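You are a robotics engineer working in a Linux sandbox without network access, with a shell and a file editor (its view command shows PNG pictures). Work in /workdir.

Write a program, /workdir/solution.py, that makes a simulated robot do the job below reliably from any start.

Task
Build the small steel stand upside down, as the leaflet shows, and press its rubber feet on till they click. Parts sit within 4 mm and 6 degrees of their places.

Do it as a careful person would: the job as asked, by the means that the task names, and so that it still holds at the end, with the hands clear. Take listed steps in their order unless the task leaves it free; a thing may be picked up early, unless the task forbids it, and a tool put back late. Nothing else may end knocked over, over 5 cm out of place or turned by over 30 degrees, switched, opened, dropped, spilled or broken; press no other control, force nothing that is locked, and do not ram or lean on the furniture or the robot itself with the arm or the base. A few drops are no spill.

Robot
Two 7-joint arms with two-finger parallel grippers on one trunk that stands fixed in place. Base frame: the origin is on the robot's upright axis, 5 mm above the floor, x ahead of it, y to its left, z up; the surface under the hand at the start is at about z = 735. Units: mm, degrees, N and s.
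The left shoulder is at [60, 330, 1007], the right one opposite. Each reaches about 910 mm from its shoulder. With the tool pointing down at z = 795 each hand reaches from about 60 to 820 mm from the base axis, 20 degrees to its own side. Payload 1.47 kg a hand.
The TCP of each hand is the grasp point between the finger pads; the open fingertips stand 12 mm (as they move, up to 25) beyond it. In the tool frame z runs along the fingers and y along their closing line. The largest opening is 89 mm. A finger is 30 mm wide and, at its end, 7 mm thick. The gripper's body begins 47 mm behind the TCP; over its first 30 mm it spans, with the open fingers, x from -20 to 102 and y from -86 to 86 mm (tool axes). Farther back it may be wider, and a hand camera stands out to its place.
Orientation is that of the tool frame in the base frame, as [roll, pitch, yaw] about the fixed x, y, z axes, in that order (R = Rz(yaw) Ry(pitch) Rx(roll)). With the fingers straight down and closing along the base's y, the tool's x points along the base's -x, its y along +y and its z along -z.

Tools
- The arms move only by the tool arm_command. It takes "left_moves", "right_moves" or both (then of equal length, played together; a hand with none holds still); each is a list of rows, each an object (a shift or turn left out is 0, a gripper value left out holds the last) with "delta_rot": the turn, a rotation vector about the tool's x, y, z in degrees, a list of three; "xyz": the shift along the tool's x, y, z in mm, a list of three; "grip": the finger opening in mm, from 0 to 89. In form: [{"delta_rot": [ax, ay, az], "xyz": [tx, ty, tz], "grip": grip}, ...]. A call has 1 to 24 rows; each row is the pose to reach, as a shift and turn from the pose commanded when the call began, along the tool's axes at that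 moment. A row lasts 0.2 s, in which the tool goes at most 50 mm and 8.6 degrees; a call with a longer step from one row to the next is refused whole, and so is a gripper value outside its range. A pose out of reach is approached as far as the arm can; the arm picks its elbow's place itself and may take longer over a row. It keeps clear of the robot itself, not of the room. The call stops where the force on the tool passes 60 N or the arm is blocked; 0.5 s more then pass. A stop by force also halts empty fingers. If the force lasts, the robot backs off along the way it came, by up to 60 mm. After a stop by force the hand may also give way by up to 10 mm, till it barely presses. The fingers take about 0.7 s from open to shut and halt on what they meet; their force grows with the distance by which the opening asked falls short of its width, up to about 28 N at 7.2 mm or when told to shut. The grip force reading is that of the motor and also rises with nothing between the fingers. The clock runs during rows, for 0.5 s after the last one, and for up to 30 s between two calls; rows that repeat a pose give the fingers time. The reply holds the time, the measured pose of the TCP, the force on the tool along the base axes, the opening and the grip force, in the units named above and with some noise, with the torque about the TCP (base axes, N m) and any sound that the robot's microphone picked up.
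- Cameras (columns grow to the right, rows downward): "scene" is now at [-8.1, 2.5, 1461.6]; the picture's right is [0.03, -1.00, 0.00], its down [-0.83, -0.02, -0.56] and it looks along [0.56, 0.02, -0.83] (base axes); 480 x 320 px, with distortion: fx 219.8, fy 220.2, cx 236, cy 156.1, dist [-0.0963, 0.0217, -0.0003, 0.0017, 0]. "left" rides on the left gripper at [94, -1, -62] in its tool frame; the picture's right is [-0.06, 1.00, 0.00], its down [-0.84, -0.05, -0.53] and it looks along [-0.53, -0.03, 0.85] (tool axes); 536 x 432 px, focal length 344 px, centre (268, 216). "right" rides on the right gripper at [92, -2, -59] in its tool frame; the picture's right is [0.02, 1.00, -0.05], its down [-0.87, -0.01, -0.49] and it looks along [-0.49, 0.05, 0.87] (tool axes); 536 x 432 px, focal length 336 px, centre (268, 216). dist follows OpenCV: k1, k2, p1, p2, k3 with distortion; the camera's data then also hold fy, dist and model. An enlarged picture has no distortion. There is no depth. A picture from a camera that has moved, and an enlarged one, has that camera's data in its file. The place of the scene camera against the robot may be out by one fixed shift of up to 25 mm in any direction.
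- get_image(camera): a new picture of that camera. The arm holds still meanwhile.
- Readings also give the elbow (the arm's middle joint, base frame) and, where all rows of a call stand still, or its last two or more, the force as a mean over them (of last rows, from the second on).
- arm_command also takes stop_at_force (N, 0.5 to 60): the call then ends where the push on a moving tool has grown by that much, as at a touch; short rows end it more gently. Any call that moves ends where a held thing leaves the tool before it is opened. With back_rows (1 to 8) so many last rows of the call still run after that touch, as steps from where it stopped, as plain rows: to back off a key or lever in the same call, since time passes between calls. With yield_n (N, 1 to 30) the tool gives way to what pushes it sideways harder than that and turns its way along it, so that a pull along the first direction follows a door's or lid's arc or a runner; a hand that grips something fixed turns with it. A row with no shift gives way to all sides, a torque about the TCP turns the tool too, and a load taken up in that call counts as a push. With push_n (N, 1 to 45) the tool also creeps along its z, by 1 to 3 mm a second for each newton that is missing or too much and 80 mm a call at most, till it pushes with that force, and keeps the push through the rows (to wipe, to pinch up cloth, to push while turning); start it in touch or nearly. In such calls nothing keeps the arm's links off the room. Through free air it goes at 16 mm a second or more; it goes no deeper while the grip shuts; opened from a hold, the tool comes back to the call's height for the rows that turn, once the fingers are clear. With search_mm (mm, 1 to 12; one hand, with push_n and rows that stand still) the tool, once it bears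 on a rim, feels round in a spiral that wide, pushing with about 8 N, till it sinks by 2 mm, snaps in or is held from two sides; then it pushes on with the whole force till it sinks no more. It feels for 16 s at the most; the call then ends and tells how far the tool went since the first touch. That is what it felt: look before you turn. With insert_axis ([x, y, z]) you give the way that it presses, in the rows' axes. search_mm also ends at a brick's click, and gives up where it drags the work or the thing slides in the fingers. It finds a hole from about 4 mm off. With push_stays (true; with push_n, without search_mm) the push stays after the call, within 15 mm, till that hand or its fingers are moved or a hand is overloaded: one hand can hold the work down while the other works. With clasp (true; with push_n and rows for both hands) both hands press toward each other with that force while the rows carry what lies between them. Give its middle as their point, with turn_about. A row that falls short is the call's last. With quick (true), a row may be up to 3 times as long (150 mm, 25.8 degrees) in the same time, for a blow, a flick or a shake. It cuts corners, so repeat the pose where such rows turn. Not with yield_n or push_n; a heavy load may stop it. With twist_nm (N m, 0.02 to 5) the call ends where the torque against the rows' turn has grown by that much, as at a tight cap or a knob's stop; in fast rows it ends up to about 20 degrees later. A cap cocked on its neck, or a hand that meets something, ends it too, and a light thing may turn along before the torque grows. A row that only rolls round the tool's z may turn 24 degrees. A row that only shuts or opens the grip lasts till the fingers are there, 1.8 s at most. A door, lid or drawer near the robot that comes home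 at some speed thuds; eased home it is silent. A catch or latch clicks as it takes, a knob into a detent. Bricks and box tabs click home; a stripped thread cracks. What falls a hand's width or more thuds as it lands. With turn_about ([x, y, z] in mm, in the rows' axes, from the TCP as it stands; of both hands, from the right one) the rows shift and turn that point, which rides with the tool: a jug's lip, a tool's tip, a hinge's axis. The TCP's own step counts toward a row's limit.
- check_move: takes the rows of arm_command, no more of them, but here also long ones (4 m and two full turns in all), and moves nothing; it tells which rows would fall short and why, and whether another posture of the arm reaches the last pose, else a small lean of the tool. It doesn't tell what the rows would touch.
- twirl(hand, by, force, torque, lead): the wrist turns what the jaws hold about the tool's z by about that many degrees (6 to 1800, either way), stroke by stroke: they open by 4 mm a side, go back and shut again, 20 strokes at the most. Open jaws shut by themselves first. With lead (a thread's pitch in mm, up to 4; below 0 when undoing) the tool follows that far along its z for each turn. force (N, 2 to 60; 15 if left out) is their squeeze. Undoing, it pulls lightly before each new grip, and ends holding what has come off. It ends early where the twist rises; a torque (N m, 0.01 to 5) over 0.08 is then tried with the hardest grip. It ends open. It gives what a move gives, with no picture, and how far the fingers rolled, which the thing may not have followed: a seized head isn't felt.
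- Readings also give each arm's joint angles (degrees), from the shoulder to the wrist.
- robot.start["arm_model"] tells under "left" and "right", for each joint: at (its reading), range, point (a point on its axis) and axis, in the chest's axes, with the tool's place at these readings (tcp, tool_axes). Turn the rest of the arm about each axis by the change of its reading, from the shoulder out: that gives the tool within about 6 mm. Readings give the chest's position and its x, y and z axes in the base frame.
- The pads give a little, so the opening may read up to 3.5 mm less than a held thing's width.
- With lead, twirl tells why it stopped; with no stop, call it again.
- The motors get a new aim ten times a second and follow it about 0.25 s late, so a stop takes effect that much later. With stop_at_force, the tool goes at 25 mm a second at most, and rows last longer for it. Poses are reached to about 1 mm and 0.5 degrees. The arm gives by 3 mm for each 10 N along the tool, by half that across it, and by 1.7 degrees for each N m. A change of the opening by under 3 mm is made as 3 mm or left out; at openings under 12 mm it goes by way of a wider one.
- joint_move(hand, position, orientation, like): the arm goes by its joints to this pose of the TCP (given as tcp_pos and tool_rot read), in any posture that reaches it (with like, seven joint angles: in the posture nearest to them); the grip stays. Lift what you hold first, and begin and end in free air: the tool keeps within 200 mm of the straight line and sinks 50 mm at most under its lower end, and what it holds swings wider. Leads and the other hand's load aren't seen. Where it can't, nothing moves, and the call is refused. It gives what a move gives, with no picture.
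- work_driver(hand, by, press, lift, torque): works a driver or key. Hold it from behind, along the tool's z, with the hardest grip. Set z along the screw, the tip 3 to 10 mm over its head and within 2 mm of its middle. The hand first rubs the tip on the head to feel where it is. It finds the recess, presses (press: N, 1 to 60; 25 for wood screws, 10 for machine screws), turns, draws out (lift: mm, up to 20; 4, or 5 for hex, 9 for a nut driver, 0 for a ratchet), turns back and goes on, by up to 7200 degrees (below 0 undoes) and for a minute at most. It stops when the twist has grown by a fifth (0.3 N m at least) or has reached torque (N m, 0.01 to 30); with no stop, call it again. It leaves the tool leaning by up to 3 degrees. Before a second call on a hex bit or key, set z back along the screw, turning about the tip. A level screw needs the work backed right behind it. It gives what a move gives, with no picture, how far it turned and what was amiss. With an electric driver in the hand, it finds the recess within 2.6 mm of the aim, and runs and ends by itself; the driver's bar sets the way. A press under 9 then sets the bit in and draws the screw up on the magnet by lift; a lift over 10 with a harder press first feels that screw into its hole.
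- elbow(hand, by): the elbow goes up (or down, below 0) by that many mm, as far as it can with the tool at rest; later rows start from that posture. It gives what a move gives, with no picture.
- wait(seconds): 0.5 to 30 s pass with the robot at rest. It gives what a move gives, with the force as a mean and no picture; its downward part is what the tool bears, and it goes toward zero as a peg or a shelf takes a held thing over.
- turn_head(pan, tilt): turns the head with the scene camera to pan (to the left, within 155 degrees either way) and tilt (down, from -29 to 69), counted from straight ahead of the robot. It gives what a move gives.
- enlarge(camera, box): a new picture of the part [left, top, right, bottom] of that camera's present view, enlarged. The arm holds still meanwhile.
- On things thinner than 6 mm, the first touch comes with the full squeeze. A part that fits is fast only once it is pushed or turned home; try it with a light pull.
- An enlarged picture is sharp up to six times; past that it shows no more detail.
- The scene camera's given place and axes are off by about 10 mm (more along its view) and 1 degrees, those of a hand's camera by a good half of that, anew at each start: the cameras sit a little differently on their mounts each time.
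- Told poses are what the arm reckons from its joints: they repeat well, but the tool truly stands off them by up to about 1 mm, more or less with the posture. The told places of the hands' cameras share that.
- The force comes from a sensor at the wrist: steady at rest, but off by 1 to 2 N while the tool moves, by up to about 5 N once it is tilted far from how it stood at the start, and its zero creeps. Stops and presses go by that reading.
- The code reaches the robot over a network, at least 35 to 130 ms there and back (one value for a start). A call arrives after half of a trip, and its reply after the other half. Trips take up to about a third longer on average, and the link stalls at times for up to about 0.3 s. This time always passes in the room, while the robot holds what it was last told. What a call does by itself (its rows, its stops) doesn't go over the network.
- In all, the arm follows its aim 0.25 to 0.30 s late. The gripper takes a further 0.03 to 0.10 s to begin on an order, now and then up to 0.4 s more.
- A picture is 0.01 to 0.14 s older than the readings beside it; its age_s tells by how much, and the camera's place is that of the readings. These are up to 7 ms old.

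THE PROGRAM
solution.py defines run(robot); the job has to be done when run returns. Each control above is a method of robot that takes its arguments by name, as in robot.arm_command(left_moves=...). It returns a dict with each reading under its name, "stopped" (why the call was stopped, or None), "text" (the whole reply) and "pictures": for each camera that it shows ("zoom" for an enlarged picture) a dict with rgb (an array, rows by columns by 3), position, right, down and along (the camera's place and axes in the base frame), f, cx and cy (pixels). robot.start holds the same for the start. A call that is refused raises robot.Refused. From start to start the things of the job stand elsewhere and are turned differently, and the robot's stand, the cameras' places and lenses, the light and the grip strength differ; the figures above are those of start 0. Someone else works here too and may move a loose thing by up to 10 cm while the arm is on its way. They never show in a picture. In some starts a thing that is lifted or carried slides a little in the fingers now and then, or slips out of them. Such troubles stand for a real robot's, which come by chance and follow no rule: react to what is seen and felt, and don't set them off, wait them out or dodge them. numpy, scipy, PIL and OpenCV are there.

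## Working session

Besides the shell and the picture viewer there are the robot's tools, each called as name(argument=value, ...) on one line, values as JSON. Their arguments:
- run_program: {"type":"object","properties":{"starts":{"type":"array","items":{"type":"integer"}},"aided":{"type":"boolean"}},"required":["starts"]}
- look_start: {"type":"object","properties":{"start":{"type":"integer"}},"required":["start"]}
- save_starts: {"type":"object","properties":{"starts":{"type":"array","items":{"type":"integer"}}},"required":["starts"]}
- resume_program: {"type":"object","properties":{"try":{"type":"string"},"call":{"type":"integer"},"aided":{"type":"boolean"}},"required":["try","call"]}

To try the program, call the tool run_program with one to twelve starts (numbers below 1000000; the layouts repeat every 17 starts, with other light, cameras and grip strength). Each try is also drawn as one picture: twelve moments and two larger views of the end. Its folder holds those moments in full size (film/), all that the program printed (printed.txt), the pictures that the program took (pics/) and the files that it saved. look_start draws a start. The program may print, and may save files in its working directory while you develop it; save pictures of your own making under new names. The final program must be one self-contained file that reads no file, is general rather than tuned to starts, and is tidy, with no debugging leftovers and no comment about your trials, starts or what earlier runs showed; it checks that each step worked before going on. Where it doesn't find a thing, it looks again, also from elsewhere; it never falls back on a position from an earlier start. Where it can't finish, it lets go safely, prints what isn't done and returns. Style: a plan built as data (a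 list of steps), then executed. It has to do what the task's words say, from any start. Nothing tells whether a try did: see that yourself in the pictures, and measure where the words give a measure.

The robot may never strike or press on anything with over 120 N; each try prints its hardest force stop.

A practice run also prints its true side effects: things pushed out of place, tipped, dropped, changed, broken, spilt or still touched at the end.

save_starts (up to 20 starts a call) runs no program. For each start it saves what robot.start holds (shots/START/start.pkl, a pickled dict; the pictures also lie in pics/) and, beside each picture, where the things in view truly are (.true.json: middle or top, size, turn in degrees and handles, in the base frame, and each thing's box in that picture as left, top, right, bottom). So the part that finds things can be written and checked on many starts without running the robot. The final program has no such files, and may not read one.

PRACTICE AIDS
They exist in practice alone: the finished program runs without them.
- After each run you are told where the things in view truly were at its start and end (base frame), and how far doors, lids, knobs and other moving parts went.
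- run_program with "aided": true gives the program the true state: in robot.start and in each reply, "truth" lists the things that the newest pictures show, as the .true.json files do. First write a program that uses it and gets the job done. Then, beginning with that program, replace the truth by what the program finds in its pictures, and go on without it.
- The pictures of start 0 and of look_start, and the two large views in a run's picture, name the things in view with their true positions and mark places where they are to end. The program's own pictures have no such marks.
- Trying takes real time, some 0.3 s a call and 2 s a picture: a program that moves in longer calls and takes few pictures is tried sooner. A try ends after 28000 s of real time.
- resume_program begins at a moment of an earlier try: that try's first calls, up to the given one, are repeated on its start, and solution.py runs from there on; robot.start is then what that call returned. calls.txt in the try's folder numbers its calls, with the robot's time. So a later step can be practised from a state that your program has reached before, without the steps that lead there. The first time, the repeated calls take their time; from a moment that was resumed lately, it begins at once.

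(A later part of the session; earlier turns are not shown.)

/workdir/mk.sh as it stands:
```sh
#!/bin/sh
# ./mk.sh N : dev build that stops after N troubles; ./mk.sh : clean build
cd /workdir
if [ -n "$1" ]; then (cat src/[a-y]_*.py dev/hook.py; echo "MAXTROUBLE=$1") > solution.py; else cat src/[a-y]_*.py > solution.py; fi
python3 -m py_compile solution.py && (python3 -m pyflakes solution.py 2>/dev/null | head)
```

```bash
cd /workdir && cat src/f_job.py | head -420
```

```text
# ---------------------------------------------------------------------------- the job

IN_FINGERS = [4, 1.5, 4, 0.2, 4, 0.2]
SLID = [1.5, 1.5, 4, 0.01, 0.01, 0.01]
STANDING = [2, 2, 1, 0.7, 0.7, 3]
SEATED = [2, 2, 2, 1, 1, 3]
FAINT_FIT, CLEAR_FIT, SURE_FIT = 0.28, 0.4, 0.52


class Job:
    """The steps of the job. One hand works at a time while the other waits at its own side."""

    def __init__(self, robot):
        self.hands = [Hand(robot, side) for side in ("right", "left")]
        self.hand = self.hands[1]
        self.bench, self.doubted = None, None

    def park(self):
        self.hand.travel(shift(*(self.hand.shoulder + (350, 130 * self.hand.sign, 90))) @ tool_down(0))

    def use(self, hand):
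        if hand is not self.hand:
            self.park()
            self.hand = hand
        return hand

    def change_cost(self, hand):
        return 0.4 * (hand is not self.hand)

    def room(self, part, more=()):
        return Room(self.bench, [*self.bench.bodies(part), *more], self.hands)

    # Looking

    def find_frame(self):
        """Finds the frame, and uses it to measure the kit's scale and how each camera sits on its hand."""
        hand, level = self.use(self.hands[0]), TABLE - BOARD[0][2]
        for x, y in (500, -50), (450, -220), (450, 120), (650, -50), (330, -50):
            choices = [(yaw, lean, (30 - lean) / 15) for yaw in range(0, 360, 20) for lean in (30, 15, 0)]
            hand.travel(hand.viewpoint(np.array([x, y, level]), 470, choices)[1])
            found = spot_frame(hand.look(), level)
            if found:
                break
        else:
            raise Trouble("the frame is nowhere to be seen")
        (frame, scale), shape, results = found, Shape(KIT["frame"], 4.0), []
        for hand in self.hands:
            middle, views = frame[:3, 3] + 15 * UP, []
            ahead = heading(middle - self.use(hand).shoulder)
            for around, lean, distance in (125, 0, 350), (60, 30, 450), (0, 15, 310), (-65, -10, 370), (-130, 15, 400):
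                choices = [(ahead - hand.sign * around * share, lean + more, abs(more) / 15 + 3 * (1 - share))
                           for share in (1, 0.85, 0.7, 0.5, 0.3) for more in range(-30, 31, 5)]
                hand.travel(hand.viewpoint(middle, distance, choices)[1])
                views.append(hand.look(apply(frame, corners(shape.hull) * scale * 1.12)))
            frame, scale, hand.correction, _ = calibrate(shape, frame, scale, views, np.eye(4))
            pivot = hand.sight_fingers()
            frame, scale, hand.correction, support = calibrate(shape, frame, scale, views, hand.correction, pivot)
            if support < 0.5:
                raise Trouble("the pictures of the frame do not agree")
            results.append([*frame[:3, 3], heading(frame[:, 0]), scale])
        *place, yaw, scale = np.mean(results, 0)
        self.bench = Bench(shift(*place) @ turn(z=yaw), scale)
        for hand in self.hands:
            hand.ceiling, hand.beyond_board = self.bench.ceiling, self.bench.beyond_board

    def look_at(self, point, distance=400, yaws=range(0, 360, 20), leans=(30, 15, 0)):
        """Points whichever camera is handier at a point, from above unless told otherwise."""
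        choices = [(yaw, lean, abs(lean - leans[0]) / 15) for yaw in yaws for lean in leans]
        options = {hand: hand.viewpoint(point, distance, choices) for hand in self.hands}
        hand = min(options, key=lambda hand: options[hand][0] + self.change_cost(hand))
        if np.isfinite(options[hand][0]):
            with contextlib.suppress(FellShort):
                self.use(hand).travel(options[hand][1])
        if self.hand.opening < WIDE_OPEN - 5:
            self.hand.grip(WIDE_OPEN)
        return self.hand

    def search(self, kinds, points, distance=400):
        """If parts of these kinds are missing, looks at the points; gives the places in doubt, likeliest first."""
        bench, doubts = self.bench, []
        if set(kinds) & set(bench.missing()):
            views = [self.look_at(point, distance).look() for point in points]
            bench.review(views)
            for fits in bench.plain_fits, bench.odd_fits, bench.high_fits:
                for kind in bench.missing():
                    doubts += bench.find(kind, views, fits)
        return [place for _, place in sorted(doubts, key=first, reverse=True)]

    def find_parts(self, kinds):
        """Looks for the missing parts of these kinds: where a part was last lost, then ever more widely."""
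        def around(point, reach):
            return [point + apply(turn(z=yaw), (reach, 0, 0)) for yaw in (60, 180, 300)]

        bench = self.bench
        sweeps = [[apply(bench.frame, (x * self.hand.sign, y, 0))
                   for k, x in enumerate(columns) for y in (rows[::-1] if k % 2 else rows)]
                  for columns, rows in ((range(-400, 401, 160), (-80, 100)), (range(-480, 481, 160), (-150, 10, 150)))]
        if bench.vacated:
            sweeps.insert(0, around(np.array([*bench.vacated[-1][:2], bench.level]), 70))
        for sweep in sweeps:
            doubts = self.search(kinds, sweep)
            for _ in range(2):
                if doubts:
                    self.search(kinds, around(doubts[0], 45), 300)
                    doubts = [place for place in doubts if norm(place - doubts[0]) > 80]

    def sight(self, part, views, leeway, shape=None):
        """Corrects a part's pose by the views; tells whether they show it there."""
        pose, support = best_fit(shape or part.shape, part.pose, views, leeway, 5, self.bench.screens(part))
        coloured = part.kind != "sleeve" and colour_share(Part(part.kind, part.shape, pose), views) > 0.55
        seen = support > (FAINT_FIT if coloured else SURE_FIT)
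        if seen:
            part.pose = pose
        return seen

    def inspect(self, part):
        """A close look at a loose part and at what lies round it: is it still there, and which way up?"""
        bench = self.bench
        hand = self.look_at(part.middle, 300)
        missing = bench.missing()
        bench.review([hand.look()])
        if bench.missing() != missing or part not in bench.parts:
            self.find_parts(set(bench.missing()) - set(missing))
            raise Trouble("a part was not where it had been")
        views = [hand.look(part.outline(10)), *self.side_views(part)]
        if not self.sight(part, views, LOOSE):
            bench.forget(part)
            raise Trouble(f"the {part.kind} was not where it seemed to be")
        as_known, flipped = (evidence(part.shape, pose, views, bench.screens(part))
                             for pose in (part.pose, part.pose @ part.shape.flip))
        if part.kind != "sleeve" and flipped > as_known + 0.03 * part.upright * abs(as_known):
            part.pose = part.pose @ part.shape.flip
            self.sight(part, views, LOOSE)
        part.pose = levelled(part.pose, part.middle, min(5, np.degrees(3.2 / part.shape.radius)))

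    def side_views(self, part):
        """Two slanting views from opposite sides; of a part that lies, they show its ends."""
        axis = part.pose[:3, 2] if abs(part.pose[2, 2]) < 0.9 else np.cross(UP, part.middle - self.hand.shoulder)
        return [self.look_at(part.middle, 340, heading(axis) + end + np.arange(-45, 46, 15), (-5, 10))
                .look(part.outline(10)) for end in (0, 180)]

    def check_seat(self, part, number):
        """Sees that a part sits in its seat: from where the hand is, else from above, else from the sides."""
        seat, views = self.bench.seat(part.kind, number), [self.hand.look(part.outline(10))]
        for more in (list, lambda: [self.look_at(part.middle, 300).look(part.outline(10))],
                     lambda: self.side_views(part)):
            views += more()
            seen = self.sight(part, views, SEATED)
            if seen and sits(part, seat):
                part.seat = number
                return
        part.seat = None
        if not seen:
            self.bench.forget(part)
        raise Trouble(f"the {part.kind} does not sit in its seat")

    def check_load(self, target=None):
        """Measures how the held part sits in the fingers; gives the pictures.

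        With a target, it looks before and after going there, to see the part against two backgrounds.
        A small part is taken not to have turned in the fingers unless that fits clearly better.
        """
        hand, part = self.hand, self.hand.load
        views = [hand.look(part.outline(16))]
        if target is not None:
            hand.go(target, 10)
            views.append(hand.look(part.outline(16)))
        fit = functools.partial(
            best_fit, HeldShape(part.shape, hand.within), part.pose, [view.carried_to(hand.pose) for view in views],
            reach=5, bodies=self.bench.screens(part), axes=hand.pose @ shift(z=PAD), thrift=0.02)
        pose, support = fit(IN_FINGERS)
        if part.shape.radius < 50:
            slid, slid_support = fit(SLID)
            pose = slid if slid_support > support - 0.1 - 0.03 * norm(turn_of(inv(slid) @ pose)) else pose
        if support < CLEAR_FIT:
            raise NotSeen(f"the {part.kind} is not seen in the fingers")
        hand.hold(part, inv(hand.pose) @ pose)
        return views

    # Handling

    def pick(self, part, carry):
        hand, stance = self.use(carry.hand), carry.pick
        part.tried.append(carry)
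        part.pose = part.pose @ stance.likeness
        near = part.pose @ stance.tool @ shift(z=-APPROACH)
        hand.travel(near)
        hand.grip(stance.opening)
        hand.go(near)
        close_up = HeldShape(part.shape, inv(stance.tool)) if part.shape.radius > 50 else None
        if not self.sight(part, [hand.look(part.outline(10))], [3, 3, 0.5, 0.01, 0.01, 3], close_up):
            self.bench.forget(part)
            raise Trouble(f"the {part.kind} was no longer there")
        if hand.feel(part.pose @ stance.tool, 5, 6):
            raise Trouble(f"the fingers met something on their way to the {part.kind}")
        hand.grip(0)
        if abs(hand.opening - carry.grasp.width) > 4 or hand.opening < 0.4 * carry.grasp.width:
            raise Trouble(f"the fingers did not close on the {part.kind}")
        x, _, z = (inv(hand.pose) @ part.pose @ stance.tool)[:3, 3]
        hand.hold(part, shift(x, 0, z) @ inv(carry.grasp.pose))
        part.seat = None
        for step in self.room(part).way_up(part, hand):
            if hand.feel(shift(*step) @ hand.pose, 5, 15):
                raise Trouble(f"the {part.kind} did not come up freely")

    def let_go(self, opening):
        hand = self.hand
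        hand.load = None
        hand.grip(opening)
        hand.go(hand.pose @ shift(z=-APPROACH), 12)

    def set_down(self, spot, stance):
        hand, part, spot = self.hand, self.hand.load, spot @ stance.likeness
        hand.travel(spot @ inv(hand.within))
        with contextlib.suppress(NotSeen):
            self.check_load(shift(z=40) @ spot @ inv(hand.within))
        hand.feel(shift(z=-5) @ spot @ inv(hand.within), 3, 4)
        self.let_go(stance.opening)
        part.pose = levelled(part.pose, part.middle, 25)

    def put_back(self):
        """Sets the held part down on a free spot of the board: flat if the grip allows, else as it hangs."""
        hand, part = self.hand, self.hand.load
        room, grasp = self.room(part), Grasp(0, inv(hand.within), hand.opening, (0,))
        spots = room.free_spots(part, stances_of(part.kind))
        if not spots:
            raise Trouble(f"there is no place to set the {part.kind} down")
        options = [(spot, room.stances(part, shift(z=5) @ spot, grasp, (0,), (14, 8))[hand]) for spot in spots]
        spot, stance = min(options, key=lambda option: option[1].cost - 3 * option[0][2, 2])
        if np.isfinite(stance.cost):
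            self.set_down(spot, stance)
            return
        tool = min((placed(tool_down(heading(spot[:, 1]) + yaw), apply(spot, part.shape.middle))
                    for spot in spots for yaw in (90, -90)), key=hand.strain)
        hand.travel(tool)
        hand.feel(tool, 5, 4)
        self.let_go(hand.opening + 12)

    def move_aside(self, part, carry, spot):
        self.pick(part, carry)
        self.set_down(spot, carry.place)
        part.tried.pop()

    def pairs(self, kind):
        """Shares the free seats among the loose parts so that the arm that is near a part can reach its seat."""
        bench = self.bench
        parts, free = bench.loose(kind), bench.free_seats(kind)
        costs = np.zeros((len(parts), len(free)))
        for (i, part), (j, number) in itertools.product(enumerate(parts), enumerate(free)):
            shoulder = min((hand.shoulder for hand in self.hands), key=lambda point: norm(point - part.middle))
            seat = bench.seat(kind, number)[:3, 3]
            costs[i, j] = norm(seat - shoulder) ** 2 + 0.2 * norm(seat - part.middle) ** 2
        return [(parts[i], free[j]) for i, j in zip(*linear_sum_assignment(costs))]

    def make_room(self):
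        """Moves aside the parts that the growing stand would put out of the hands' reach."""
        bench, stand = self.bench, []
        for kind, seats in SEATS.items():
            for part, number in self.pairs(kind) if stand else ():
                seat = bench.seat(kind, number)
                now, later = (self.room(part, more).carry(part, part.pose, seat).cost for more in ((), stand))
                if later > max(now + 1.5, 3.5):
                    self.inspect(part)
                    cost, carry, spot = self.room(part).detour(part, seat, self.room(part, stand))
                    if cost < later:
                        self.move_aside(part, carry, spot)
            stand += [(bench.shapes[kind].boxes, bench.seat(kind, number)) for number in range(len(seats))]

    def free(self, part):
        """Moves aside a part that is hemmed in, after what hems it in: its neighbours, or the stand's upper parts."""
        bench, own = self.bench, Solids([part.hull])
        while True:
            close = [other for other in bench.loose() if other is not part and own.gaps(Solids([other.hull]))[0] < 13]
            fitted = [kind for kind in SEATS if bench.seated(kind) and kind != "leg"]
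            if fitted and bench.beyond_stand(part.middle) < 80:
                close += bench.seated(fitted[-1]).values()
            for each in [part, *close]:
                _, carry, spot = self.room(each).way_out(each)
                if carry.hand:
                    self.move_aside(each, carry, spot)
                    break
            else:
                raise Trouble(f"there is no way to grasp the {part.kind}")
            if each is part:
                return

    def fit(self, kind, count):
        """Brings the number of fitted parts of this kind up to count; parts that were taken off go back first."""
        wanted = {each: len(SEATS[each]) for each in itertools.takewhile(kind.__ne__, SEATS)} | {kind: count}
        detours = 0
        while lacking := [each for each in wanted if len(self.bench.seated(each)) < wanted[each]]:
            detours = 0 if self.advance(lacking[0], 3 + 2 * detours) else detours + 1
            if detours > 4:
                raise Trouble(f"the {lacking[0]} could not be laid ready")

    def rank(self, carry, part):
        """Parts in the stand go first, then those that it is about to hem in, then the easiest."""
        urgency = np.interp(self.bench.beyond_stand(part.middle), (20, 40, 110), (30, 6, 0))
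        return min(carry.cost, 20) + self.change_cost(carry.hand) - urgency

    def advance(self, kind, bearable):
        """Fits the next loose part of a kind or, if that is too awkward, lays it ready; tells whether it is fitted."""
        bench = self.bench
        self.find_parts([kind])
        options = [(self.room(part).carry(part, part.pose, bench.seat(kind, number)), part, number)
                   for part, number in self.pairs(kind)]
        if not options:
            raise Trouble(f"no loose {kind} is to be found")
        _, part, number = min(options, key=lambda option: self.rank(*option[:2]))
        self.inspect(part)
        seat, room = bench.seat(kind, number), self.room(part)
        carry = room.carry(part, part.pose, seat)
        if carry.cost > bearable:
            cost, *way = room.detour(part, seat, room)
            if cost < carry.cost + 1:
                self.move_aside(part, *way)
                return False
        if not carry.hand:
            self.free(part)
            return False
        seat = seat @ carry.place.likeness
        clear = bench.beyond_stand(part.middle) > 30
        views = self.leg_views(self.use(carry.hand), part, seat, seat @ carry.grasp.pose) if clear else []
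        self.pick(part, carry)
        self.insert(part, number, carry.place, views)
        return True

    def leg_views(self, hand, part, seat, tool):
        """Pictures from two sides of each leg that the part goes on, with the hand turned as it will be then."""
        views = []
        for hole, side in itertools.product(apply(seat, part.holes), () if part.kind == "leg" else SIGNS):
            top = np.array([*hole[:2], self.bench.level + LEG_TOP * self.bench.scale])
            with contextlib.suppress(FellShort):
                hand.travel(hand.peek(top, side, tool))
            views.append(hand.look(top + corners(np.array([block(20, 20, -20, 5)]))))
        return views

    def find_mouths(self, seat, holes, views):
        """The poses of the sockets' mouths or legs' tops that go with the held part's holes."""
        bench, load = self.bench, self.hand.load
        if load.kind == "leg":
            mouth = placed(bench.frame, np.array([*seat[:2, 3], bench.level + SOCKET_TOP * bench.scale]))
            if not views:
                return [mouth]
            bodies = [part.body for part in bench.parts if part is not load]
            frame, support = best_fit(bench.shapes["frame"], bench.frame, views, [2, 2, 1, 0.1, 0.1, 0.3], 3.5,
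                                      bodies, mouth)
            if support < CLEAR_FIT:
                raise Trouble("the socket is not to be seen")
            return [frame @ inv(bench.frame) @ mouth]
        mouths = []
        for hole in apply(seat, holes):
            leg = min(bench.seated("leg").values(), key=lambda leg: norm(leg.middle - hole))
            top = shift(z=leg.shape.size[2])
            pose, support = best_fit(bench.leg_end, leg.pose, views, STANDING, 3.5, bench.screens(leg, load),
                                     leg.pose @ top)
            if support < CLEAR_FIT:
                self.doubted = leg
                raise Trouble("the end of a leg is not to be seen")
            leg.pose = pose
            mouths.append(pose @ top)
        return mouths

    def insert(self, part, number, stance, views):
        """Puts the held part in its seat, lets go and sees that it sits."""
        hand, seat = self.hand, self.bench.seat(part.kind, number) @ stance.likeness
        hand.sounds.clear()
        self.lower(part, seat, views)
        self.let_go(stance.opening)
        part.pose = seat
        self.check_seat(part, number)
        part.clicked = hand.heard_click()

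    def lower(self, part, seat, views):
        """Takes the held part to its seat and puts it in; where it sticks, it looks again and tries a little aside."""
        hand, holes = self.hand, part.holes
        for tries, offset in enumerate([(0, 0), (0, 0), (1.3, 0), (-1.3, 0), (0, 1.2), (0, -1.2), (2.6, 0), (-2.6, 0)]):
            if tries or not views:
                views = self.leg_views(hand, part, seat, seat @ inv(hand.within))
            hand.travel(seat @ inv(hand.within))
            entering = entries(seat, holes, self.find_mouths(seat, holes, views))[0] @ inv(hand.within)
            with contextlib.suppress(FellShort):
                hand.go(shift(z=30) @ entering, 15)
            views = (views or [hand.look()]) + self.check_load(shift(z=14) @ entering)
            mouths = self.find_mouths(seat, holes, views)
            poses = [entry @ shift(*offset) for entry in entries(seat, holes, mouths)]
            end = shift(z=seat[2, 3] - poses[-1][2, 3]) @ poses[-1]
            if self.room(part).touches(end @ inv(hand.within), round(hand.opening)):
                raise Trouble(f"the {part.kind} has slid too far in the fingers")
            if self.thread(poses) and self.slide_home(end):
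                return
            if hand.feel(shift(z=poses[-1][2, 3] + 14 - part.pose[2, 3]) @ hand.pose, 5, 25):
                break
        raise Trouble(f"the {part.kind} would not go on")

    def thread(self, poses):
        """Lowers the held part's holes past the mouths, one after the other; tells whether it went."""
        hand, part = self.hand, self.hand.load
        rubbing = {"foot": 6, "sleeve": 4}.get(part.kind, 2)
        for pose in poses:
            tool = pose @ inv(hand.within)
            hand.line_up(shift(z=3.5) @ tool, apply(hand.within, part.holes))
            free = hand.force[2]
            if hand.feel(shift(z=-5) @ tool, 2, rubbing + 3) or hand.force[2] - free > rubbing:
                return False
        self.check_load()
        return apply(part.pose, part.holes)[:, 2].max() < poses[-1][2, 3] - 2

    def slide_home(self, end):
        """Lowers the threaded part until it bears; tells whether it got far enough to be let go."""
        hand, part = self.hand, self.hand.load
        if not hand.feel(shift(z=5) @ end @ inv(hand.within), 5, 12):
            hand.feel(shift(z=-1.5) @ end @ inv(hand.within), 2, 6)
        return part.pose[2, 3] - end[2, 3] < {"foot": 6, "sleeve": 25}.get(part.kind, 4)

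    def press(self, number):
        """Presses a foot home with the shut fingertips, a little harder each time, until it clicks."""
        self.fit("foot", len(SEATS["foot"]))
```

```bash
cd /workdir && sed -n 416,530p src/f_job.py
```

```text
        return part.pose[2, 3] - end[2, 3] < {"foot": 6, "sleeve": 25}.get(part.kind, 4)

    def press(self, number):
        """Presses a foot home with the shut fingertips, a little harder each time, until it clicks."""
        self.fit("foot", len(SEATS["foot"]))
        foot = self.bench.seated("foot")[number]
        if foot.clicked:
            return
        top, room = apply(foot.pose, (0, 0, foot.shape.size[2])), self.room(foot)
        options = []
        for hand, yaw, lean in itertools.product(self.hands, range(0, 360, 30), (0, -8, 8, -16, 16)):
            tool = shift(*top) @ tool_down(yaw, lean) @ shift(x=15 * np.sign(lean), z=-fingertip(0))
            cost = hand.strain(tool) + room.crowding(tool, 0) + abs(lean) / 6 + self.change_cost(hand) / 2
            options.append((cost + 0.7 * sum(tried.hand is hand for tried in foot.tried[1:]), hand, tool))
        _, hand, tool = min(options, key=first)
        foot.tried.append(foot.tried[0]._replace(hand=hand))
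        self.use(hand).travel(tool)
        hand.grip(0)
        hand.go(shift(z=10) @ tool, 15)
        hand.sounds.clear()
        free = hand.force[2]
        for _ in range(14 if hand.feel(shift(z=-10) @ tool, 3, 6) else 0):
            lacking = 51 - (hand.force[2] - free)
            if hand.heard_click() or lacking < 2:
                break
            if hand.follow(hand.path(shift(z=hand.pose[2, 3] - tool[2, 3] - min(3.0, lacking / 6)) @ tool, 2)):
                break
        hand.command([{"xyz": (hand.pose[2, :3] * up).tolist()} for up in range(8, 49, 8)])
        foot.clicked = hand.heard_click()
        if not foot.clicked:
            self.check_seat(foot, number)
            raise Trouble("the foot did not click")

    def recover(self):
        """Frees the hand after a mishap: what it still holds is set down, what it has lost is looked for."""
        hand, part = self.hand, self.hand.load
        hand.command([{}] * 3)
        if part and hand.opening < 1:
            hand.load = None
            self.bench.forget(part)
        if hand.load:
            hand.feel(shift(z=min(hand.lifted(hand.pose)[2, 3] - hand.pose[2, 3], 70)) @ hand.pose, 5, 20)
            self.put_back()
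        elif hand.squeezing:
            hand.grip(hand.opening + 12)
        hand.rise()
        leg, self.doubted = self.doubted, None
        if leg:
            self.check_seat(leg, leg.seat)

    def withdraw(self):
        self.recover()
        self.park()


def entries(seat, holes, mouths):
    """For each hole, the part's pose as that hole reaches its mouth; a rail goes on one end first."""
    if len(holes) == 1:
        yaw = (heading(mouths[0][:, 0]) - heading(seat[:, 0]) + 45) % 90 - 45
        return [placed(turn(z=yaw) @ seat, mouths[0][:3, 3])]
    near, far = (mouth[:3, 3] for mouth in mouths)
    level = turn(z=heading(near - far))
    dip = turn(y=np.degrees(8.5 / norm(near - far)))
    return [shift(*near) @ level @ dip @ shift(*-holes[0]), shift(*far) @ level @ shift(*-holes[1])]


def sits(part, seat):
    """Whether a part is within 4 mm and 6 degrees of a seat; a foot stands a little higher until it is pressed."""
    off = norm(part.middle - apply(seat, part.shape.middle) - 1.5 * UP * (part.kind == "foot"))
    return off < 4 and min(norm(turn_of(inv(seat @ each) @ part.pose)) for each in part.likenesses) < 6


def fitting(kind):
    return [(f"fit {kind} {count}", Job.fit, kind, count) for count in range(1, len(SEATS[kind]) + 1)]


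TRIES = 12
PLAN = [
    ("find the frame", Job.find_frame),
    ("find the parts", Job.find_parts, list(SEATS)),
    ("make room for the stand", Job.make_room),
    *fitting("leg"),
    ("make room for the rails", Job.make_room),
    *fitting("long rail"),
    *fitting("short rail"),
    *fitting("sleeve"),
    *fitting("foot"),
    *[(f"press foot {n + 1} till it clicks", Job.press, n) for n in range(len(SEATS["foot"]))],
    ("take the hands away", Job.withdraw),
]


def attempt(job, refusal, name, step, *arguments):
    """Carries out one step of the plan, trying again after a mishap; tells whether it is done."""
    for tries in range(TRIES):
        try:
            if tries:
                job.recover()
            step(job, *arguments)
            return True
        except (Trouble, refusal) as trouble:
            print(f"{name}: {trouble}")
    return False


def run(robot):
    job = Job(robot)
    for done, step in enumerate(PLAN):
        if not attempt(job, robot.Refused, *step):
            attempt(job, robot.Refused, "let go", Job.withdraw)
            print("Not done:", "; ".join(name for name, *_ in PLAN[done:]))
            return
    print("The stand is built and its feet are pressed on.")
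```

```bash
cd /workdir && cat src/d_hand.py
```

```text
# ---------------------------------------------------------------------------- the hands

PAD, TIP = 13.0, 25.0
WIDE_OPEN = 85.0
TABLE = 735.0


class Trouble(Exception):
    """A step did not go as it should."""


class FellShort(Trouble):
    """The arm did not get all the way."""


class NotSeen(Trouble):
    """The pictures don't show the part in the fingers."""


def fingertip(opening):
    """How far the fingertips stand beyond the TCP: they swing on links 55 mm long."""
    return np.sqrt(55.0 ** 2 - (opening / 2 - 9) ** 2) - 30


def hand_boxes(opening):
    """The hand in the tool's axes; the first two boxes are the fingertips."""
    half, tip = opening / 2, fingertip(opening)
    fingers = [box(-15, 15, s * half, s * (half + thick), tip - back, tip - front)
               for thick, front, back in ((7, 0, 13), (12, 13, 42), (30, 42, 62), (45, 62, 100)) for s in SIGNS]
    body = [block(20, 50, -77, -47), block(38, 52, -150, -77), box(-58, -38, -18, 18, -118, -78),
            block(46, 50, -300, -150)]
    camera = [box(68, 115, -17, 17, -95, -52), box(38, 105, -8, 8, -122, -85)]
    return np.array(fingers + body + camera)


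def fingertips(opening):
    """The two pads and the ends of the fingers, as the camera sees them."""
    half, tip = opening / 2, fingertip(opening)
    return Shape([box(-wide, wide, s * (half + inner), s * (half + outer), tip - 25, tip - short) for s in SIGNS
                  for wide, inner, outer, short in ((14.7, 0, 2, 0.5), (15.5, 2, 7, 0))], 1.5, above=tip - 14)


class HeldShape(Shape):
    """A shape between the pads. Its edges that touch them can't be told from theirs, and are left out."""

    def __init__(self, shape, within):
        super().__init__(shape.boxes, np.clip(shape.radius / 25, 1.2, 2.5))
        x, _, z = apply(within, self.points).T
        free = (abs(x) > 16) | (z > TIP + 0.5) | (abs(self.points[:, 1]) < self.boxes[0, 1, 1] - 0.1)
        self.points, self.ways = self.points[free], self.ways[free]

    @staticmethod
    def support(hits, tries):
        """Often only one direction of edge is in view, so all of them count."""
        weights = 1 / np.sqrt(tries + 1)
        return hits @ weights / (tries @ weights + 0.5)


def swing(pose):
    """The turn that takes straight down to the tool's z, and the yaw that is left after it."""
    tilt = unit(np.cross(-UP, pose[:3, 2])) * angle(-UP, pose[:3, 2])
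    return tilt, heading((turn(*-tilt) @ pose)[:, 0])


class Hand:
    """One arm with its gripper and camera. Every move starts from the measured pose."""

    def __init__(self, robot, side):
        self.robot, self.side = robot, side
        self.sign = 1 if side == "left" else -1
        self.sounds = []
        self.ceiling = lambda points: TABLE + TALLEST + 20
        self.beyond_board = lambda point: (abs(point[1]) - BOARD[1][0], 0)
        self.load, self.within = None, None
        joints = np.array(robot.start["arm_model"][side]["point"])
        self.shoulder = robot.start["chest position"] + joints[1]
        self.upper_arm, self.forearm = norm(joints[3] - joints[1]), norm(joints[4] - joints[3])
        self.read(robot.start)
        self.correction = np.eye(4)
        self.lens = View(robot.start["pictures"][side], self.correction)
        self.told_mount = inv(self.pose) @ self.lens.told

    @property
    def mount(self):
        return self.told_mount @ self.correction

    def read(self, reply):
        self.pose, self.angles = shift(*reply[f"{self.side}_tcp_pos"]), list(reply[f"{self.side}_tool_rot"])
        self.pose[:3, :3] = Rotation.from_euler("xyz", self.angles, degrees=True).as_matrix()
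        self.opening = reply[f"{self.side}_opening"]
        self.squeezing = reply[f"{self.side}_grasp_force"] > 8 or self.opening < 5
        self.force = np.array(reply[f"{self.side}_wrist_force"])
        self.elbow = np.array(reply[f"{self.side}_elbow"])
        self.joints = np.array(reply[f"{self.side}_joint angles"])
        self.sounds += [line for line in reply["text"].splitlines() if line.startswith("heard")]
        if self.load:
            self.load.pose = self.pose @ self.within

    def heard_click(self):
        return any("snap" in sound or "click" in sound for sound in self.sounds)

    def hold(self, part, within):
        self.load, self.within = part, within
        part.pose = self.pose @ within

    def command(self, rows, **options):
        reply = self.robot.arm_command(**{f"{self.side}_moves": rows}, **options)
        self.read(reply)
        return reply["stopped"]

    def posture(self, pose):
        """With the elbow up: the wrist's place and the angles of its joints (twist, bend, roll)."""
        z = pose[:3, 2]
        offset = unit((pose[:3, 3] - self.shoulder) * (1, 1, 0))
        for _ in range(3):
            wrist = pose[:3, 3] - 247 * z - 76 * offset
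            out = wrist - self.shoulder
            cosine = (out @ out + self.forearm ** 2 - self.upper_arm ** 2) / (2 * norm(out) * self.forearm)
            slope = np.arcsin(out[2] / norm(out)) - np.arccos(np.clip(cosine, -1, 1)) - np.radians(12.7)
            forearm = unit(out * (1, 1, 0)) * np.cos(slope) + UP * np.sin(slope)
            offset = unit(forearm - (forearm @ z) * z)
        twist = angle(np.cross(forearm, z), np.cross(UP, out))
        return wrist, twist, angle(forearm, z), heading(offset @ pose[:3, :2])

    def strain(self, pose):
        """How awkward a pose is: about 0 if easy, infinite if out of range or too near the waiting hand."""
        wrist, twist, bend, roll = self.posture(pose)
        reach = norm(wrist - self.shoulder)
        across = (-self.sign * apply(pose, [(0, 0, 0), (50, 0, -75), (0, 0, -290)])[:, 1]).max()
        shares = np.clip([(reach - 540) / 95, (370 - reach) / 190, (40 - bend) / 24, (bend - 115) / 35,
                          (twist - 50) / 65, (abs(roll) - 70) / 85, (self.beyond_board(wrist)[0] - 30) / 120,
                          (across - 50) / 170], 0, None)
        return shares @ shares if shares.max() < 1 else np.inf

    def yaw_change(self, target):
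        """The turn to the target, the way round that the last joint allows."""
        yaws = []
        for pose, roll in (self.pose, self.sign * self.joints[6]), (target, self.posture(target)[3]):
            near = heading(pose[:3, 3] - self.shoulder) + roll
            yaws.append(near + (swing(pose)[1] - near + 180) % 360 - 180)
        return yaws[1] - yaws[0]

    def path(self, target, stride):
        (tilt, yaw), start = swing(self.pose), self.pose[:3, 3]
        way, tilting, yawing = target[:3, 3] - start, swing(target)[0] - tilt, self.yaw_change(target)
        count = int(max(norm(way) / stride, (norm(tilting) + abs(yawing)) / 7.5)) + 1
        return [shift(*(start + u * way)) @ turn(*(tilt + u * tilting)) @ tool_down(yaw + u * yawing)
                for u in np.arange(1, count + 1) / count]

    def follow(self, path, **options):
        steps = [inv(self.pose) @ pose for pose in path]
        rows = [{"xyz": step[:3, 3].tolist(), "delta_rot": turn_of(step).tolist()} for step in steps]
        stopped = self.command(rows, **options)
        if self.load and (self.opening < 1 or "left the tool" in str(stopped)):
            raise Trouble(f"the {self.load.kind} slipped out of the fingers")
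        return stopped

    def untwist(self):
        """Turns the shoulder back against the upper arm before they wind up; small steps keep the tool in place."""
        for _ in range(int(abs(self.joints[2]) // 22) if abs(self.joints[2]) > 50 else 0):
            like = self.joints + 22 * np.sign(self.joints[2]) * np.array([1, 0, -1, 0, 0, 0, 0])
            with contextlib.suppress(self.robot.Refused):
                self.read(self.robot.joint_move(hand=self.side, position=self.pose[:3, 3].tolist(),
                                                orientation=self.angles, like=like.tolist()))

    def go(self, target, stride=40.0, high=False):
        """A straight move through free air that has to arrive; the elbow is kept from swinging out."""
        arrivals = 0
        for _ in range(30):
            if high:
                self.untwist()
            if self.sign * (self.elbow - self.shoulder)[1] > 135:
                self.read(self.robot.elbow(hand=self.side, by=120))
            path = [self.lifted(pose) if high else pose for pose in self.path(target, stride)]
            folded = any(norm(self.posture(pose)[0] - self.shoulder) < 350 for pose in path)
            rows = 23 if not high else 3 if folded else 10
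            arrivals += len(path) <= rows
            stopped = self.follow((path + [target])[:rows + 1])
            if stopped:
                raise Trouble(f"the {self.side} arm {stopped}")
            if arrivals and self.near(target, 4):
                return
            if arrivals > 2:
                break
        raise FellShort(f"the {self.side} arm fell short of its aim")

    def lifted(self, pose):
        """The pose raised until the hand and its load pass over everything on the board."""
        points = apply(pose, corners(hand_boxes(30)))
        if self.load:
            points = np.vstack([points, apply(pose @ self.within, corners(self.load.shape.hull))])
        return shift(z=max((self.ceiling(points) - points[..., 2]).max(), 0)) @ pose

    def above(self, pose):
        """The pose lifted, and tipped outward or inward if the arm needs that to get there."""
        pivot = apply(pose @ self.within, self.load.shape.middle) if self.load else pose[:3, 3]
        hinge = unit(np.cross(pivot - self.shoulder, UP))
        poses = {tip: self.lifted(shift(*pivot) @ turn(*hinge * tip) @ shift(*-pivot) @ pose)
                 for tip in (0, 6, -6, 12, -12, 20, -20, 30, -30)}
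        return poses[min(poses, key=lambda tip: self.strain(poses[tip]) + abs(tip) / 8)]

    def rise(self):
        if not self.near(self.lifted(self.pose), 5):
            self.go(self.above(self.pose))

    def travel(self, target):
        """Goes up, and then across to above the target."""
        self.rise()
        self.go(self.above(target), high=True)

    def near(self, target, distance):
        return norm(self.pose[:3, 3] - target[:3, 3]) < distance and norm(turn_of(inv(self.pose) @ target)) < 2

    def feel(self, target, stride, force):
        """A slow straight move that ends at a touch; tells whether there was one."""
        path = self.path(target, max(stride, norm(target[:3, 3] - self.pose[:3, 3]) / 21))
        return bool(self.follow((path + [target])[:24], stop_at_force=force))

    def line_up(self, target, points):
        """Comes down on the target until the given points, in the tool's axes, are right above their aims.

        The joints stick in tiny moves, so each new try starts from higher up.
        """
        for rise in 0, 6, 10, 8:
            if rise:
                self.follow([shift(z=rise) @ target] * 2)
            self.follow(self.path(target, 3)[:23] + [target])
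            if norm((apply(self.pose, points) - apply(target, points))[:, :2], axis=1).max() < 0.55:
                return

    def grip(self, opening):
        self.command([{"grip": float(opening)}])

    def look(self, points=None):
        """A picture: the whole view, or the part round the given points enlarged."""
        if points is None:
            picture = self.robot.get_image(camera=self.side)["pictures"][self.side]
        else:
            size = self.lens.size
            pixels = np.clip(self.lens.project(points, self.pose @ self.mount).reshape(-1, 2), 0, size)
            half = size / 2 * np.clip((np.ptp(pixels, axis=0) / size).max(), 1 / 6, 0.98)
            middle = np.clip((pixels.min(0) + pixels.max(0)) / 2, half, size - half)
            part = [int(round(edge)) for edge in (*(middle - half), *(middle + half))]
            picture = self.robot.enlarge(camera=self.side, box=part)["pictures"]["zoom"]
        fingers = hand_boxes(self.opening + 1.5)[:6] + [[-1, 0, 0], [1, 0, 1]]
        return View(picture, self.correction, (fingers, self.pose), [self.load.body] if self.load else [])

    def sight_fingers(self):
        """Corrects the camera's place by where it sees the fingertips; gives their place in its axes, if it does."""
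        offsets = []
        for opening in 62, 52, 42:
            self.grip(opening)
            tips = fingertips(self.opening)
            view = self.look(apply(self.pose, corners(tips.hull + [[-20], [20]])))
            pose, support = best_fit(tips, self.pose, [view], [2, 2, 3, 0.01, 0.01, 0.01], 3.5)
            if support > 0.45:
                offsets.append((self.pose - pose)[:3, 3] @ view.pose[:3, :3])
        if not offsets:
            return None
        self.correction = self.correction @ shift(*np.median(offsets, 0))
        return apply(inv(self.mount), (0, 0, TIP))

    def viewpoint(self, point, distance, choices):
        """The easiest of the (yaw, lean, cost) choices for pointing the camera at a point, as (cost, pose)."""
        options = []
        for yaw, lean, cost in choices:
            ahead = tool_down(yaw, lean) @ self.mount @ shift(z=distance)
            pose = self.lifted(shift(*(point - ahead[:3, 3])) @ tool_down(yaw, lean))
            options.append((cost + self.strain(pose) + abs(self.yaw_change(pose)) / 400, pose))
        return min(options, key=first)

    def peek(self, point, side, tool):
        """A pose, turned about as the given one, from which the camera looks down past one side of the load."""
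        lean = heading([-tool[2, 2], tool[2, 0]])
        tool = self.lifted(tool @ turn(y=np.clip(lean, -30, 60) - lean))
        camera = tool @ self.mount
        ray = min((camera[:3, :3] @ unit(np.array([0.36 * side, down, 1])) for down in (-0.3, 0.05)),
                  key=lambda ray: ray[2])
        return shift(*(point + ray * (camera[2, 3] - point[2]) / ray[2] - camera[:3, 3])) @ tool
```

```bash
cd /workdir && ./mk.sh 14 && tail -2 solution.py
```

```text
        b=JOB[0].bench;pickle.dump(dict(log=LOG,fits=FITS,F=b and b.frame,s=b and b.scale),open('log.pkl','wb'))
MAXTROUBLE=14
```

run_program(starts=[86,88,89,92,93,95])

```text
start 86: the program ran to its end; ended at 1438 s after 965 calls; force stops 0; side effects: none; picture: runs/027_start86/film.png
truly, at the start (base frame, mm): stand leg middle [484.0, 190.0, 839.0], turned 91.0 degrees; square sleeve middle [652.0, 212.0, 761.0], turned 30.0 degrees; stand leg middle [496.0, -369.0, 839.0], turned 89.0 degrees; square sleeve middle [453.0, -537.0, 768.0], turned 129.0 degrees; stand leg middle [571.0, -394.0, 839.0], turned 91.0 degrees; square sleeve middle [471.0, -474.0, 779.0], turned 147.0 degrees; stand leg middle [558.0, 192.0, 839.0], turned 91.0 degrees; square sleeve middle [264.0, 172.0, 779.0], turned 138.0 degrees; long rail middle [422.0, 67.0, 766.0], turned 178.0 degrees; long rail middle [430.0, 139.0, 766.0], turned -10.0 degrees; short rail middle [457.0, -267.0, 766.0], turned 0.0 degrees; short rail middle [647.0, -281.0, 762.0], turned 76.0 degrees; rubber foot middle [507.0, 261.0, 769.0], turned 75.0 degrees; rubber foot middle [617.0, -465.0, 769.0], turned -12.0 degrees; rubber foot middle [299.0, -292.0, 769.0], turned -104.0 degrees; rubber foot middle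 [314.0, 5.0, 769.0], turned 148.0 degrees
truly, at the end (base frame, mm): square sleeve middle [518.0, 2.0, 888.0], turned 91.0 degrees; stand leg middle [370.0, -210.0, 842.0], turned 91.0 degrees; square sleeve middle [523.0, -206.0, 888.0], turned -89.0 degrees; square sleeve middle [365.0, -1.0, 888.0], turned 91.0 degrees; long rail middle [367.0, -106.0, 870.0], turned -88.0 degrees; long rail middle [521.0, -102.0, 870.0], turned 91.0 degrees; short rail middle [441.0, 1.0, 873.0], turned 1.0 degrees; short rail middle [447.0, -208.0, 873.0], turned -179.0 degrees; rubber foot middle [518.0, 2.0, 917.0], turned 1.0 degrees; rubber foot middle [522.0, -206.0, 917.0], turned 91.0 degrees; rubber foot middle [370.0, -210.0, 917.0], turned 1.0 degrees; rubber foot middle [365.0, -1.0, 917.0], turned -178.0 degrees; paint tin middle [578.0, 482.0, 828.0], turned 33.0 degrees; paint tin middle [660.0, -693.0, 828.0], turned 135.0 degrees
fit leg 2: a part was not where it had been
fit sleeve 3: the sleeve was no longer there
The stand is built and its feet are pressed on.

start 88: the program ran to its end; ended at 1399 s after 904 calls; force stops 0; side effects: none; picture: runs/027_start88/film.png
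truly, at the start (base frame, mm): stand leg middle [577.0, 265.0, 827.0], turned -173.0 degrees; square sleeve middle [480.0, 130.0, 766.0], turned -82.0 degrees; stand leg middle [615.0, -326.0, 827.0], turned 94.0 degrees; square sleeve middle [468.0, -216.0, 766.0], turned -122.0 degrees; stand leg middle [690.0, -321.0, 827.0], turned 94.0 degrees; square sleeve middle [411.0, -278.0, 766.0], turned 179.0 degrees; stand leg middle [652.0, 270.0, 827.0], turned 94.0 degrees; square sleeve middle [593.0, 351.0, 766.0], turned 56.0 degrees; long rail middle [684.0, 27.0, 753.0], turned -77.0 degrees; long rail middle [540.0, 190.0, 753.0], turned -173.0 degrees; short rail middle [748.0, -190.0, 749.0], turned -87.0 degrees; short rail middle [598.0, -194.0, 753.0], turned -6.0 degrees; rubber foot middle [371.0, 225.0, 756.0], turned 30.0 degrees; rubber foot middle [611.0, -458.0, 745.0], turned -13.0 degrees; rubber foot middle [656.0, -273.0, 756.0], turned -44.0 degrees; rubber foot middle [391.0, -25.0, 756.0], turned 47.0 degrees
truly, at the end (base frame, mm): stand leg middle [466.0, 66.0, 829.0], turned 94.0 degrees; square sleeve middle [466.0, 66.0, 876.0], turned 94.0 degrees; square sleeve middle [633.0, -134.0, 876.0], turned -176.0 degrees; square sleeve middle [479.0, -144.0, 876.0], turned -176.0 degrees; stand leg middle [619.0, 76.0, 829.0], turned 4.0 degrees; square sleeve middle [619.0, 76.0, 876.0], turned 4.0 degrees; long rail middle [625.0, -29.0, 858.0], turned -87.0 degrees; long rail middle [472.0, -39.0, 858.0], turned 94.0 degrees; short rail middle [556.0, -139.0, 860.0], turned -176.0 degrees; short rail middle [542.0, 71.0, 860.0], turned 4.0 degrees; rubber foot middle [619.0, 76.0, 906.0], turned 94.0 degrees; rubber foot middle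 [479.0, -144.0, 906.0], turned -86.0 degrees; rubber foot middle [633.0, -134.0, 906.0], turned 3.0 degrees; rubber foot middle [466.0, 66.0, 906.0], turned -176.0 degrees
The stand is built and its feet are pressed on.

start 89: the program ran to its end; ended at 1324 s after 832 calls; force stops 0; side effects: none; picture: runs/027_start89/film.png
truly, at the start (base frame, mm): stand leg middle [542.0, 296.0, 828.0], turned 98.0 degrees; square sleeve middle [534.0, 335.0, 764.0], turned 7.0 degrees; stand leg middle [610.0, -328.0, 828.0], turned 96.0 degrees; square sleeve middle [398.0, -34.0, 764.0], turned -153.0 degrees; stand leg middle [689.0, -320.0, 828.0], turned 96.0 degrees; square sleeve middle [719.0, -122.0, 764.0], turned -10.0 degrees; stand leg middle [621.0, 304.0, 828.0], turned -88.0 degrees; square sleeve middle [379.0, 411.0, 752.0], turned 85.0 degrees; long rail middle [522.0, 157.0, 751.0], turned 175.0 degrees; long rail middle [507.0, 237.0, 751.0], turned -170.0 degrees; short rail middle [534.0, -189.0, 751.0], turned -176.0 degrees; short rail middle [554.0, -281.0, 751.0], turned -2.0 degrees; rubber foot middle [330.0, 239.0, 754.0], turned 110.0 degrees; rubber foot middle [696.0, -379.0, 754.0], turned -141.0 degrees; rubber foot middle [388.0, -127.0, 754.0], turned -142.0 degrees; rubber foot middle [529.0, 392.0, 754.0], turned 133.0 degrees
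truly, at the end (base frame, mm): stand leg middle [433.0, 80.0, 831.0], turned 6.0 degrees; square sleeve middle [596.0, 98.0, 880.0], turned 96.0 degrees; square sleeve middle [620.0, -124.0, 880.0], turned 7.0 degrees; square sleeve middle [433.0, 80.0, 880.0], turned 6.0 degrees; long rail middle [608.0, -12.0, 861.0], turned 96.0 degrees; long rail middle [445.0, -31.0, 861.0], turned 96.0 degrees; short rail middle [513.0, 90.0, 864.0], turned -174.0 degrees; short rail middle [538.0, -132.0, 864.0], turned 6.0 degrees; rubber foot middle [433.0, 80.0, 912.0], turned 6.0 degrees; rubber foot middle [620.0, -124.0, 912.0], turned -84.0 degrees; rubber foot middle [457.0, -142.0, 912.0], turned -174.0 degrees; rubber foot middle [595.0, 98.0, 912.0], turned 96.0 degrees; paint tin middle [664.0, -656.0, 811.0], turned 21.0 degrees
The stand is built and its feet are pressed on.

start 92: the program ran to its end; ended at 1549 s after 1025 calls; force stops 0; side effects: none; picture: runs/027_start92/film.png
truly, at the start (base frame, mm): stand leg middle [451.0, 253.0, 835.0], turned 90.0 degrees; square sleeve middle [281.0, 187.0, 775.0], turned -158.0 degrees; stand leg middle [455.0, -334.0, 835.0], turned 90.0 degrees; square sleeve middle [628.0, -304.0, 757.0], turned -106.0 degrees; stand leg middle [530.0, -333.0, 835.0], turned 4.0 degrees; square sleeve middle [300.0, -253.0, 775.0], turned 178.0 degrees; stand leg middle [524.0, 225.0, 835.0], turned 78.0 degrees; square sleeve middle [375.0, 405.0, 764.0], turned -102.0 degrees; long rail middle [430.0, 138.0, 762.0], turned 172.0 degrees; long rail middle [232.0, 182.0, 762.0], turned -88.0 degrees; short rail middle [593.0, -396.0, 762.0], turned -1.0 degrees; short rail middle [609.0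, -252.0, 760.0], turned -176.0 degrees; rubber foot middle [492.0, 338.0, 765.0], turned -26.0 degrees; rubber foot middle [260.0, -64.0, 765.0], turned 38.0 degrees; rubber foot middle [405.0, -437.0, 765.0], turned 58.0 degrees; rubber foot middle [423.0, 380.0, 758.0], turned -70.0 degrees
truly, at the end (base frame, mm): stand leg middle [329.0, 63.0, 838.0], turned 0.0 degrees; square sleeve middle [330.0, 62.0, 884.0], turned 91.0 degrees; stand leg middle [331.0, -146.0, 838.0], turned 90.0 degrees; square sleeve middle [331.0, -146.0, 884.0], turned 90.0 degrees; stand leg middle [483.0, -145.0, 838.0], turned 0.0 degrees; square sleeve middle [483.0, -145.0, 884.0], turned -180.0 degrees; stand leg middle [482.0, 64.0, 838.0], turned 0.0 degrees; square sleeve middle [482.0, 64.0, 884.0], turned -89.0 degrees; long rail middle [483.0, -40.0, 866.0], turned 90.0 degrees; long rail middle [330.0, -42.0, 866.0], turned -90.0 degrees; short rail middle [407.0, -146.0, 868.0], turned 1.0 degrees; short rail middle [405.0, 63.0, 868.0], turned -179.0 degrees; rubber foot middle [482.0, 64.0, 913.0], turned -90.0 degrees; rubber foot middle [331.0, -146.0, 913.0], turned -180.0 degrees; rubber foot middle [483.0, -145.0, 913.0], turned 0.0 degrees; rubber foot middle [329.0, 63.0, 913.0], turned 1.0 degrees
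The stand is built and its feet are pressed on.

start 93: the program ran to its end; ended at 1380 s after 895 calls; force stops 0; side effects: none; picture: runs/027_start93/film.png
truly, at the start (base frame, mm): stand leg middle [548.0, 275.0, 828.0], turned 90.0 degrees; square sleeve middle [676.0, 68.0, 766.0], turned -139.0 degrees; stand leg middle [547.0, -327.0, 828.0], turned 90.0 degrees; square sleeve middle [589.0, -397.0, 766.0], turned -163.0 degrees; stand leg middle [623.0, -327.0, 828.0], turned 90.0 degrees; square sleeve middle [355.0, -281.0, 766.0], turned 28.0 degrees; stand leg middle [625.0, 275.0, 828.0], turned -92.0 degrees; square sleeve middle [506.0, 323.0, 766.0], turned 135.0 degrees; long rail middle [361.0, -77.0, 753.0], turned -89.0 degrees; long rail middle [511.0, 191.0, 753.0], turned 180.0 degrees; short rail middle [392.0, -454.0, 752.0], turned 62.0 degrees; short rail middle [498.0, -284.0, 753.0], turned -152.0 degrees; rubber foot middle [354.0, 348.0, 756.0], turned -105.0 degrees; rubber foot middle [693.0, -356.0, 752.0], turned 147.0 degrees; rubber foot middle [616.0, -173.0, 756.0], turned -12.0 degrees; rubber foot middle [568.0, 409.0, 749.0], turned -172.0 degrees
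truly, at the end (base frame, mm): square sleeve middle [578.0, 81.0, 878.0], turned 179.0 degrees; square sleeve middle [578.0, -133.0, 878.0], turned -90.0 degrees; stand leg middle [578.0, -133.0, 831.0], turned 90.0 degrees; long rail middle [422.0, -26.0, 859.0], turned -90.0 degrees; long rail middle [579.0, -26.0, 859.0], turned -90.0 degrees; short rail middle [500.0, -133.0, 862.0], turned 0.0 degrees; short rail middle [500.0, 81.0, 862.0], turned 180.0 degrees; rubber foot middle [421.0, 81.0, 908.0], turned 180.0 degrees; rubber foot middle [578.0, -133.0, 908.0], turned -90.0 degrees; rubber foot middle [421.0, -133.0, 908.0], turned 0.0 degrees; rubber foot middle [578.0, 81.0, 908.0], turned -2.0 degrees
fit long rail 2: the long rail was no longer there
The stand is built and its feet are pressed on.

start 95: the program ran to its end; ended at 1345 s after 844 calls; force stops 0; side effects: none; picture: runs/027_start95/film.png
truly, at the start (base frame, mm): stand leg middle [582.0, 287.0, 828.0], turned 94.0 degrees; square sleeve middle [622.0, 330.0, 763.0], turned 49.0 degrees; stand leg middle [627.0, -341.0, 828.0], turned 4.0 degrees; square sleeve middle [484.0, -200.0, 763.0], turned 131.0 degrees; stand leg middle [707.0, -335.0, 828.0], turned 94.0 degrees; square sleeve middle [393.0, -231.0, 763.0], turned 35.0 degrees; stand leg middle [662.0, 293.0, 828.0], turned 94.0 degrees; square sleeve middle [712.0, 291.0, 763.0], turned 43.0 degrees; long rail middle [715.0, -25.0, 750.0], turned -72.0 degrees; long rail middle [545.0, 199.0, 750.0], turned 177.0 degrees; short rail middle [685.0, -424.0, 750.0], turned -154.0 degrees; short rail middle [748.0, -180.0, 750.0], turned -173.0 degrees; rubber foot middle [510.0, 319.0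, 753.0], turned 47.0 degrees; rubber foot middle [408.0, -312.0, 753.0], turned -64.0 degrees; rubber foot middle [545.0, -250.0, 753.0], turned -130.0 degrees; rubber foot middle [586.0, 369.0, 753.0], turned 101.0 degrees
truly, at the end (base frame, mm): square sleeve middle [465.0, 75.0, 880.0], turned 4.0 degrees; square sleeve middle [644.0, -137.0, 880.0], turned 94.0 degrees; square sleeve middle [481.0, -148.0, 880.0], turned -176.0 degrees; stand leg middle [629.0, 87.0, 831.0], turned 4.0 degrees; square sleeve middle [628.0, 87.0, 880.0], turned 4.0 degrees; long rail middle [473.0, -36.0, 861.0], turned -86.0 degrees; long rail middle [636.0, -26.0, 861.0], turned -86.0 degrees; short rail middle [562.0, -143.0, 864.0], turned -176.0 degrees; short rail middle [546.0, 80.0, 864.0], turned -176.0 degrees; rubber foot middle [465.0, 75.0, 912.0], turned 94.0 degrees; rubber foot middle [481.0, -148.0, 912.0], turned 4.0 degrees; rubber foot middle [645.0, -137.0, 912.0], turned -86.0 degrees; rubber foot middle [629.0, 87.0, 912.0], turned 94.0 degrees
The stand is built and its feet are pressed on.
```

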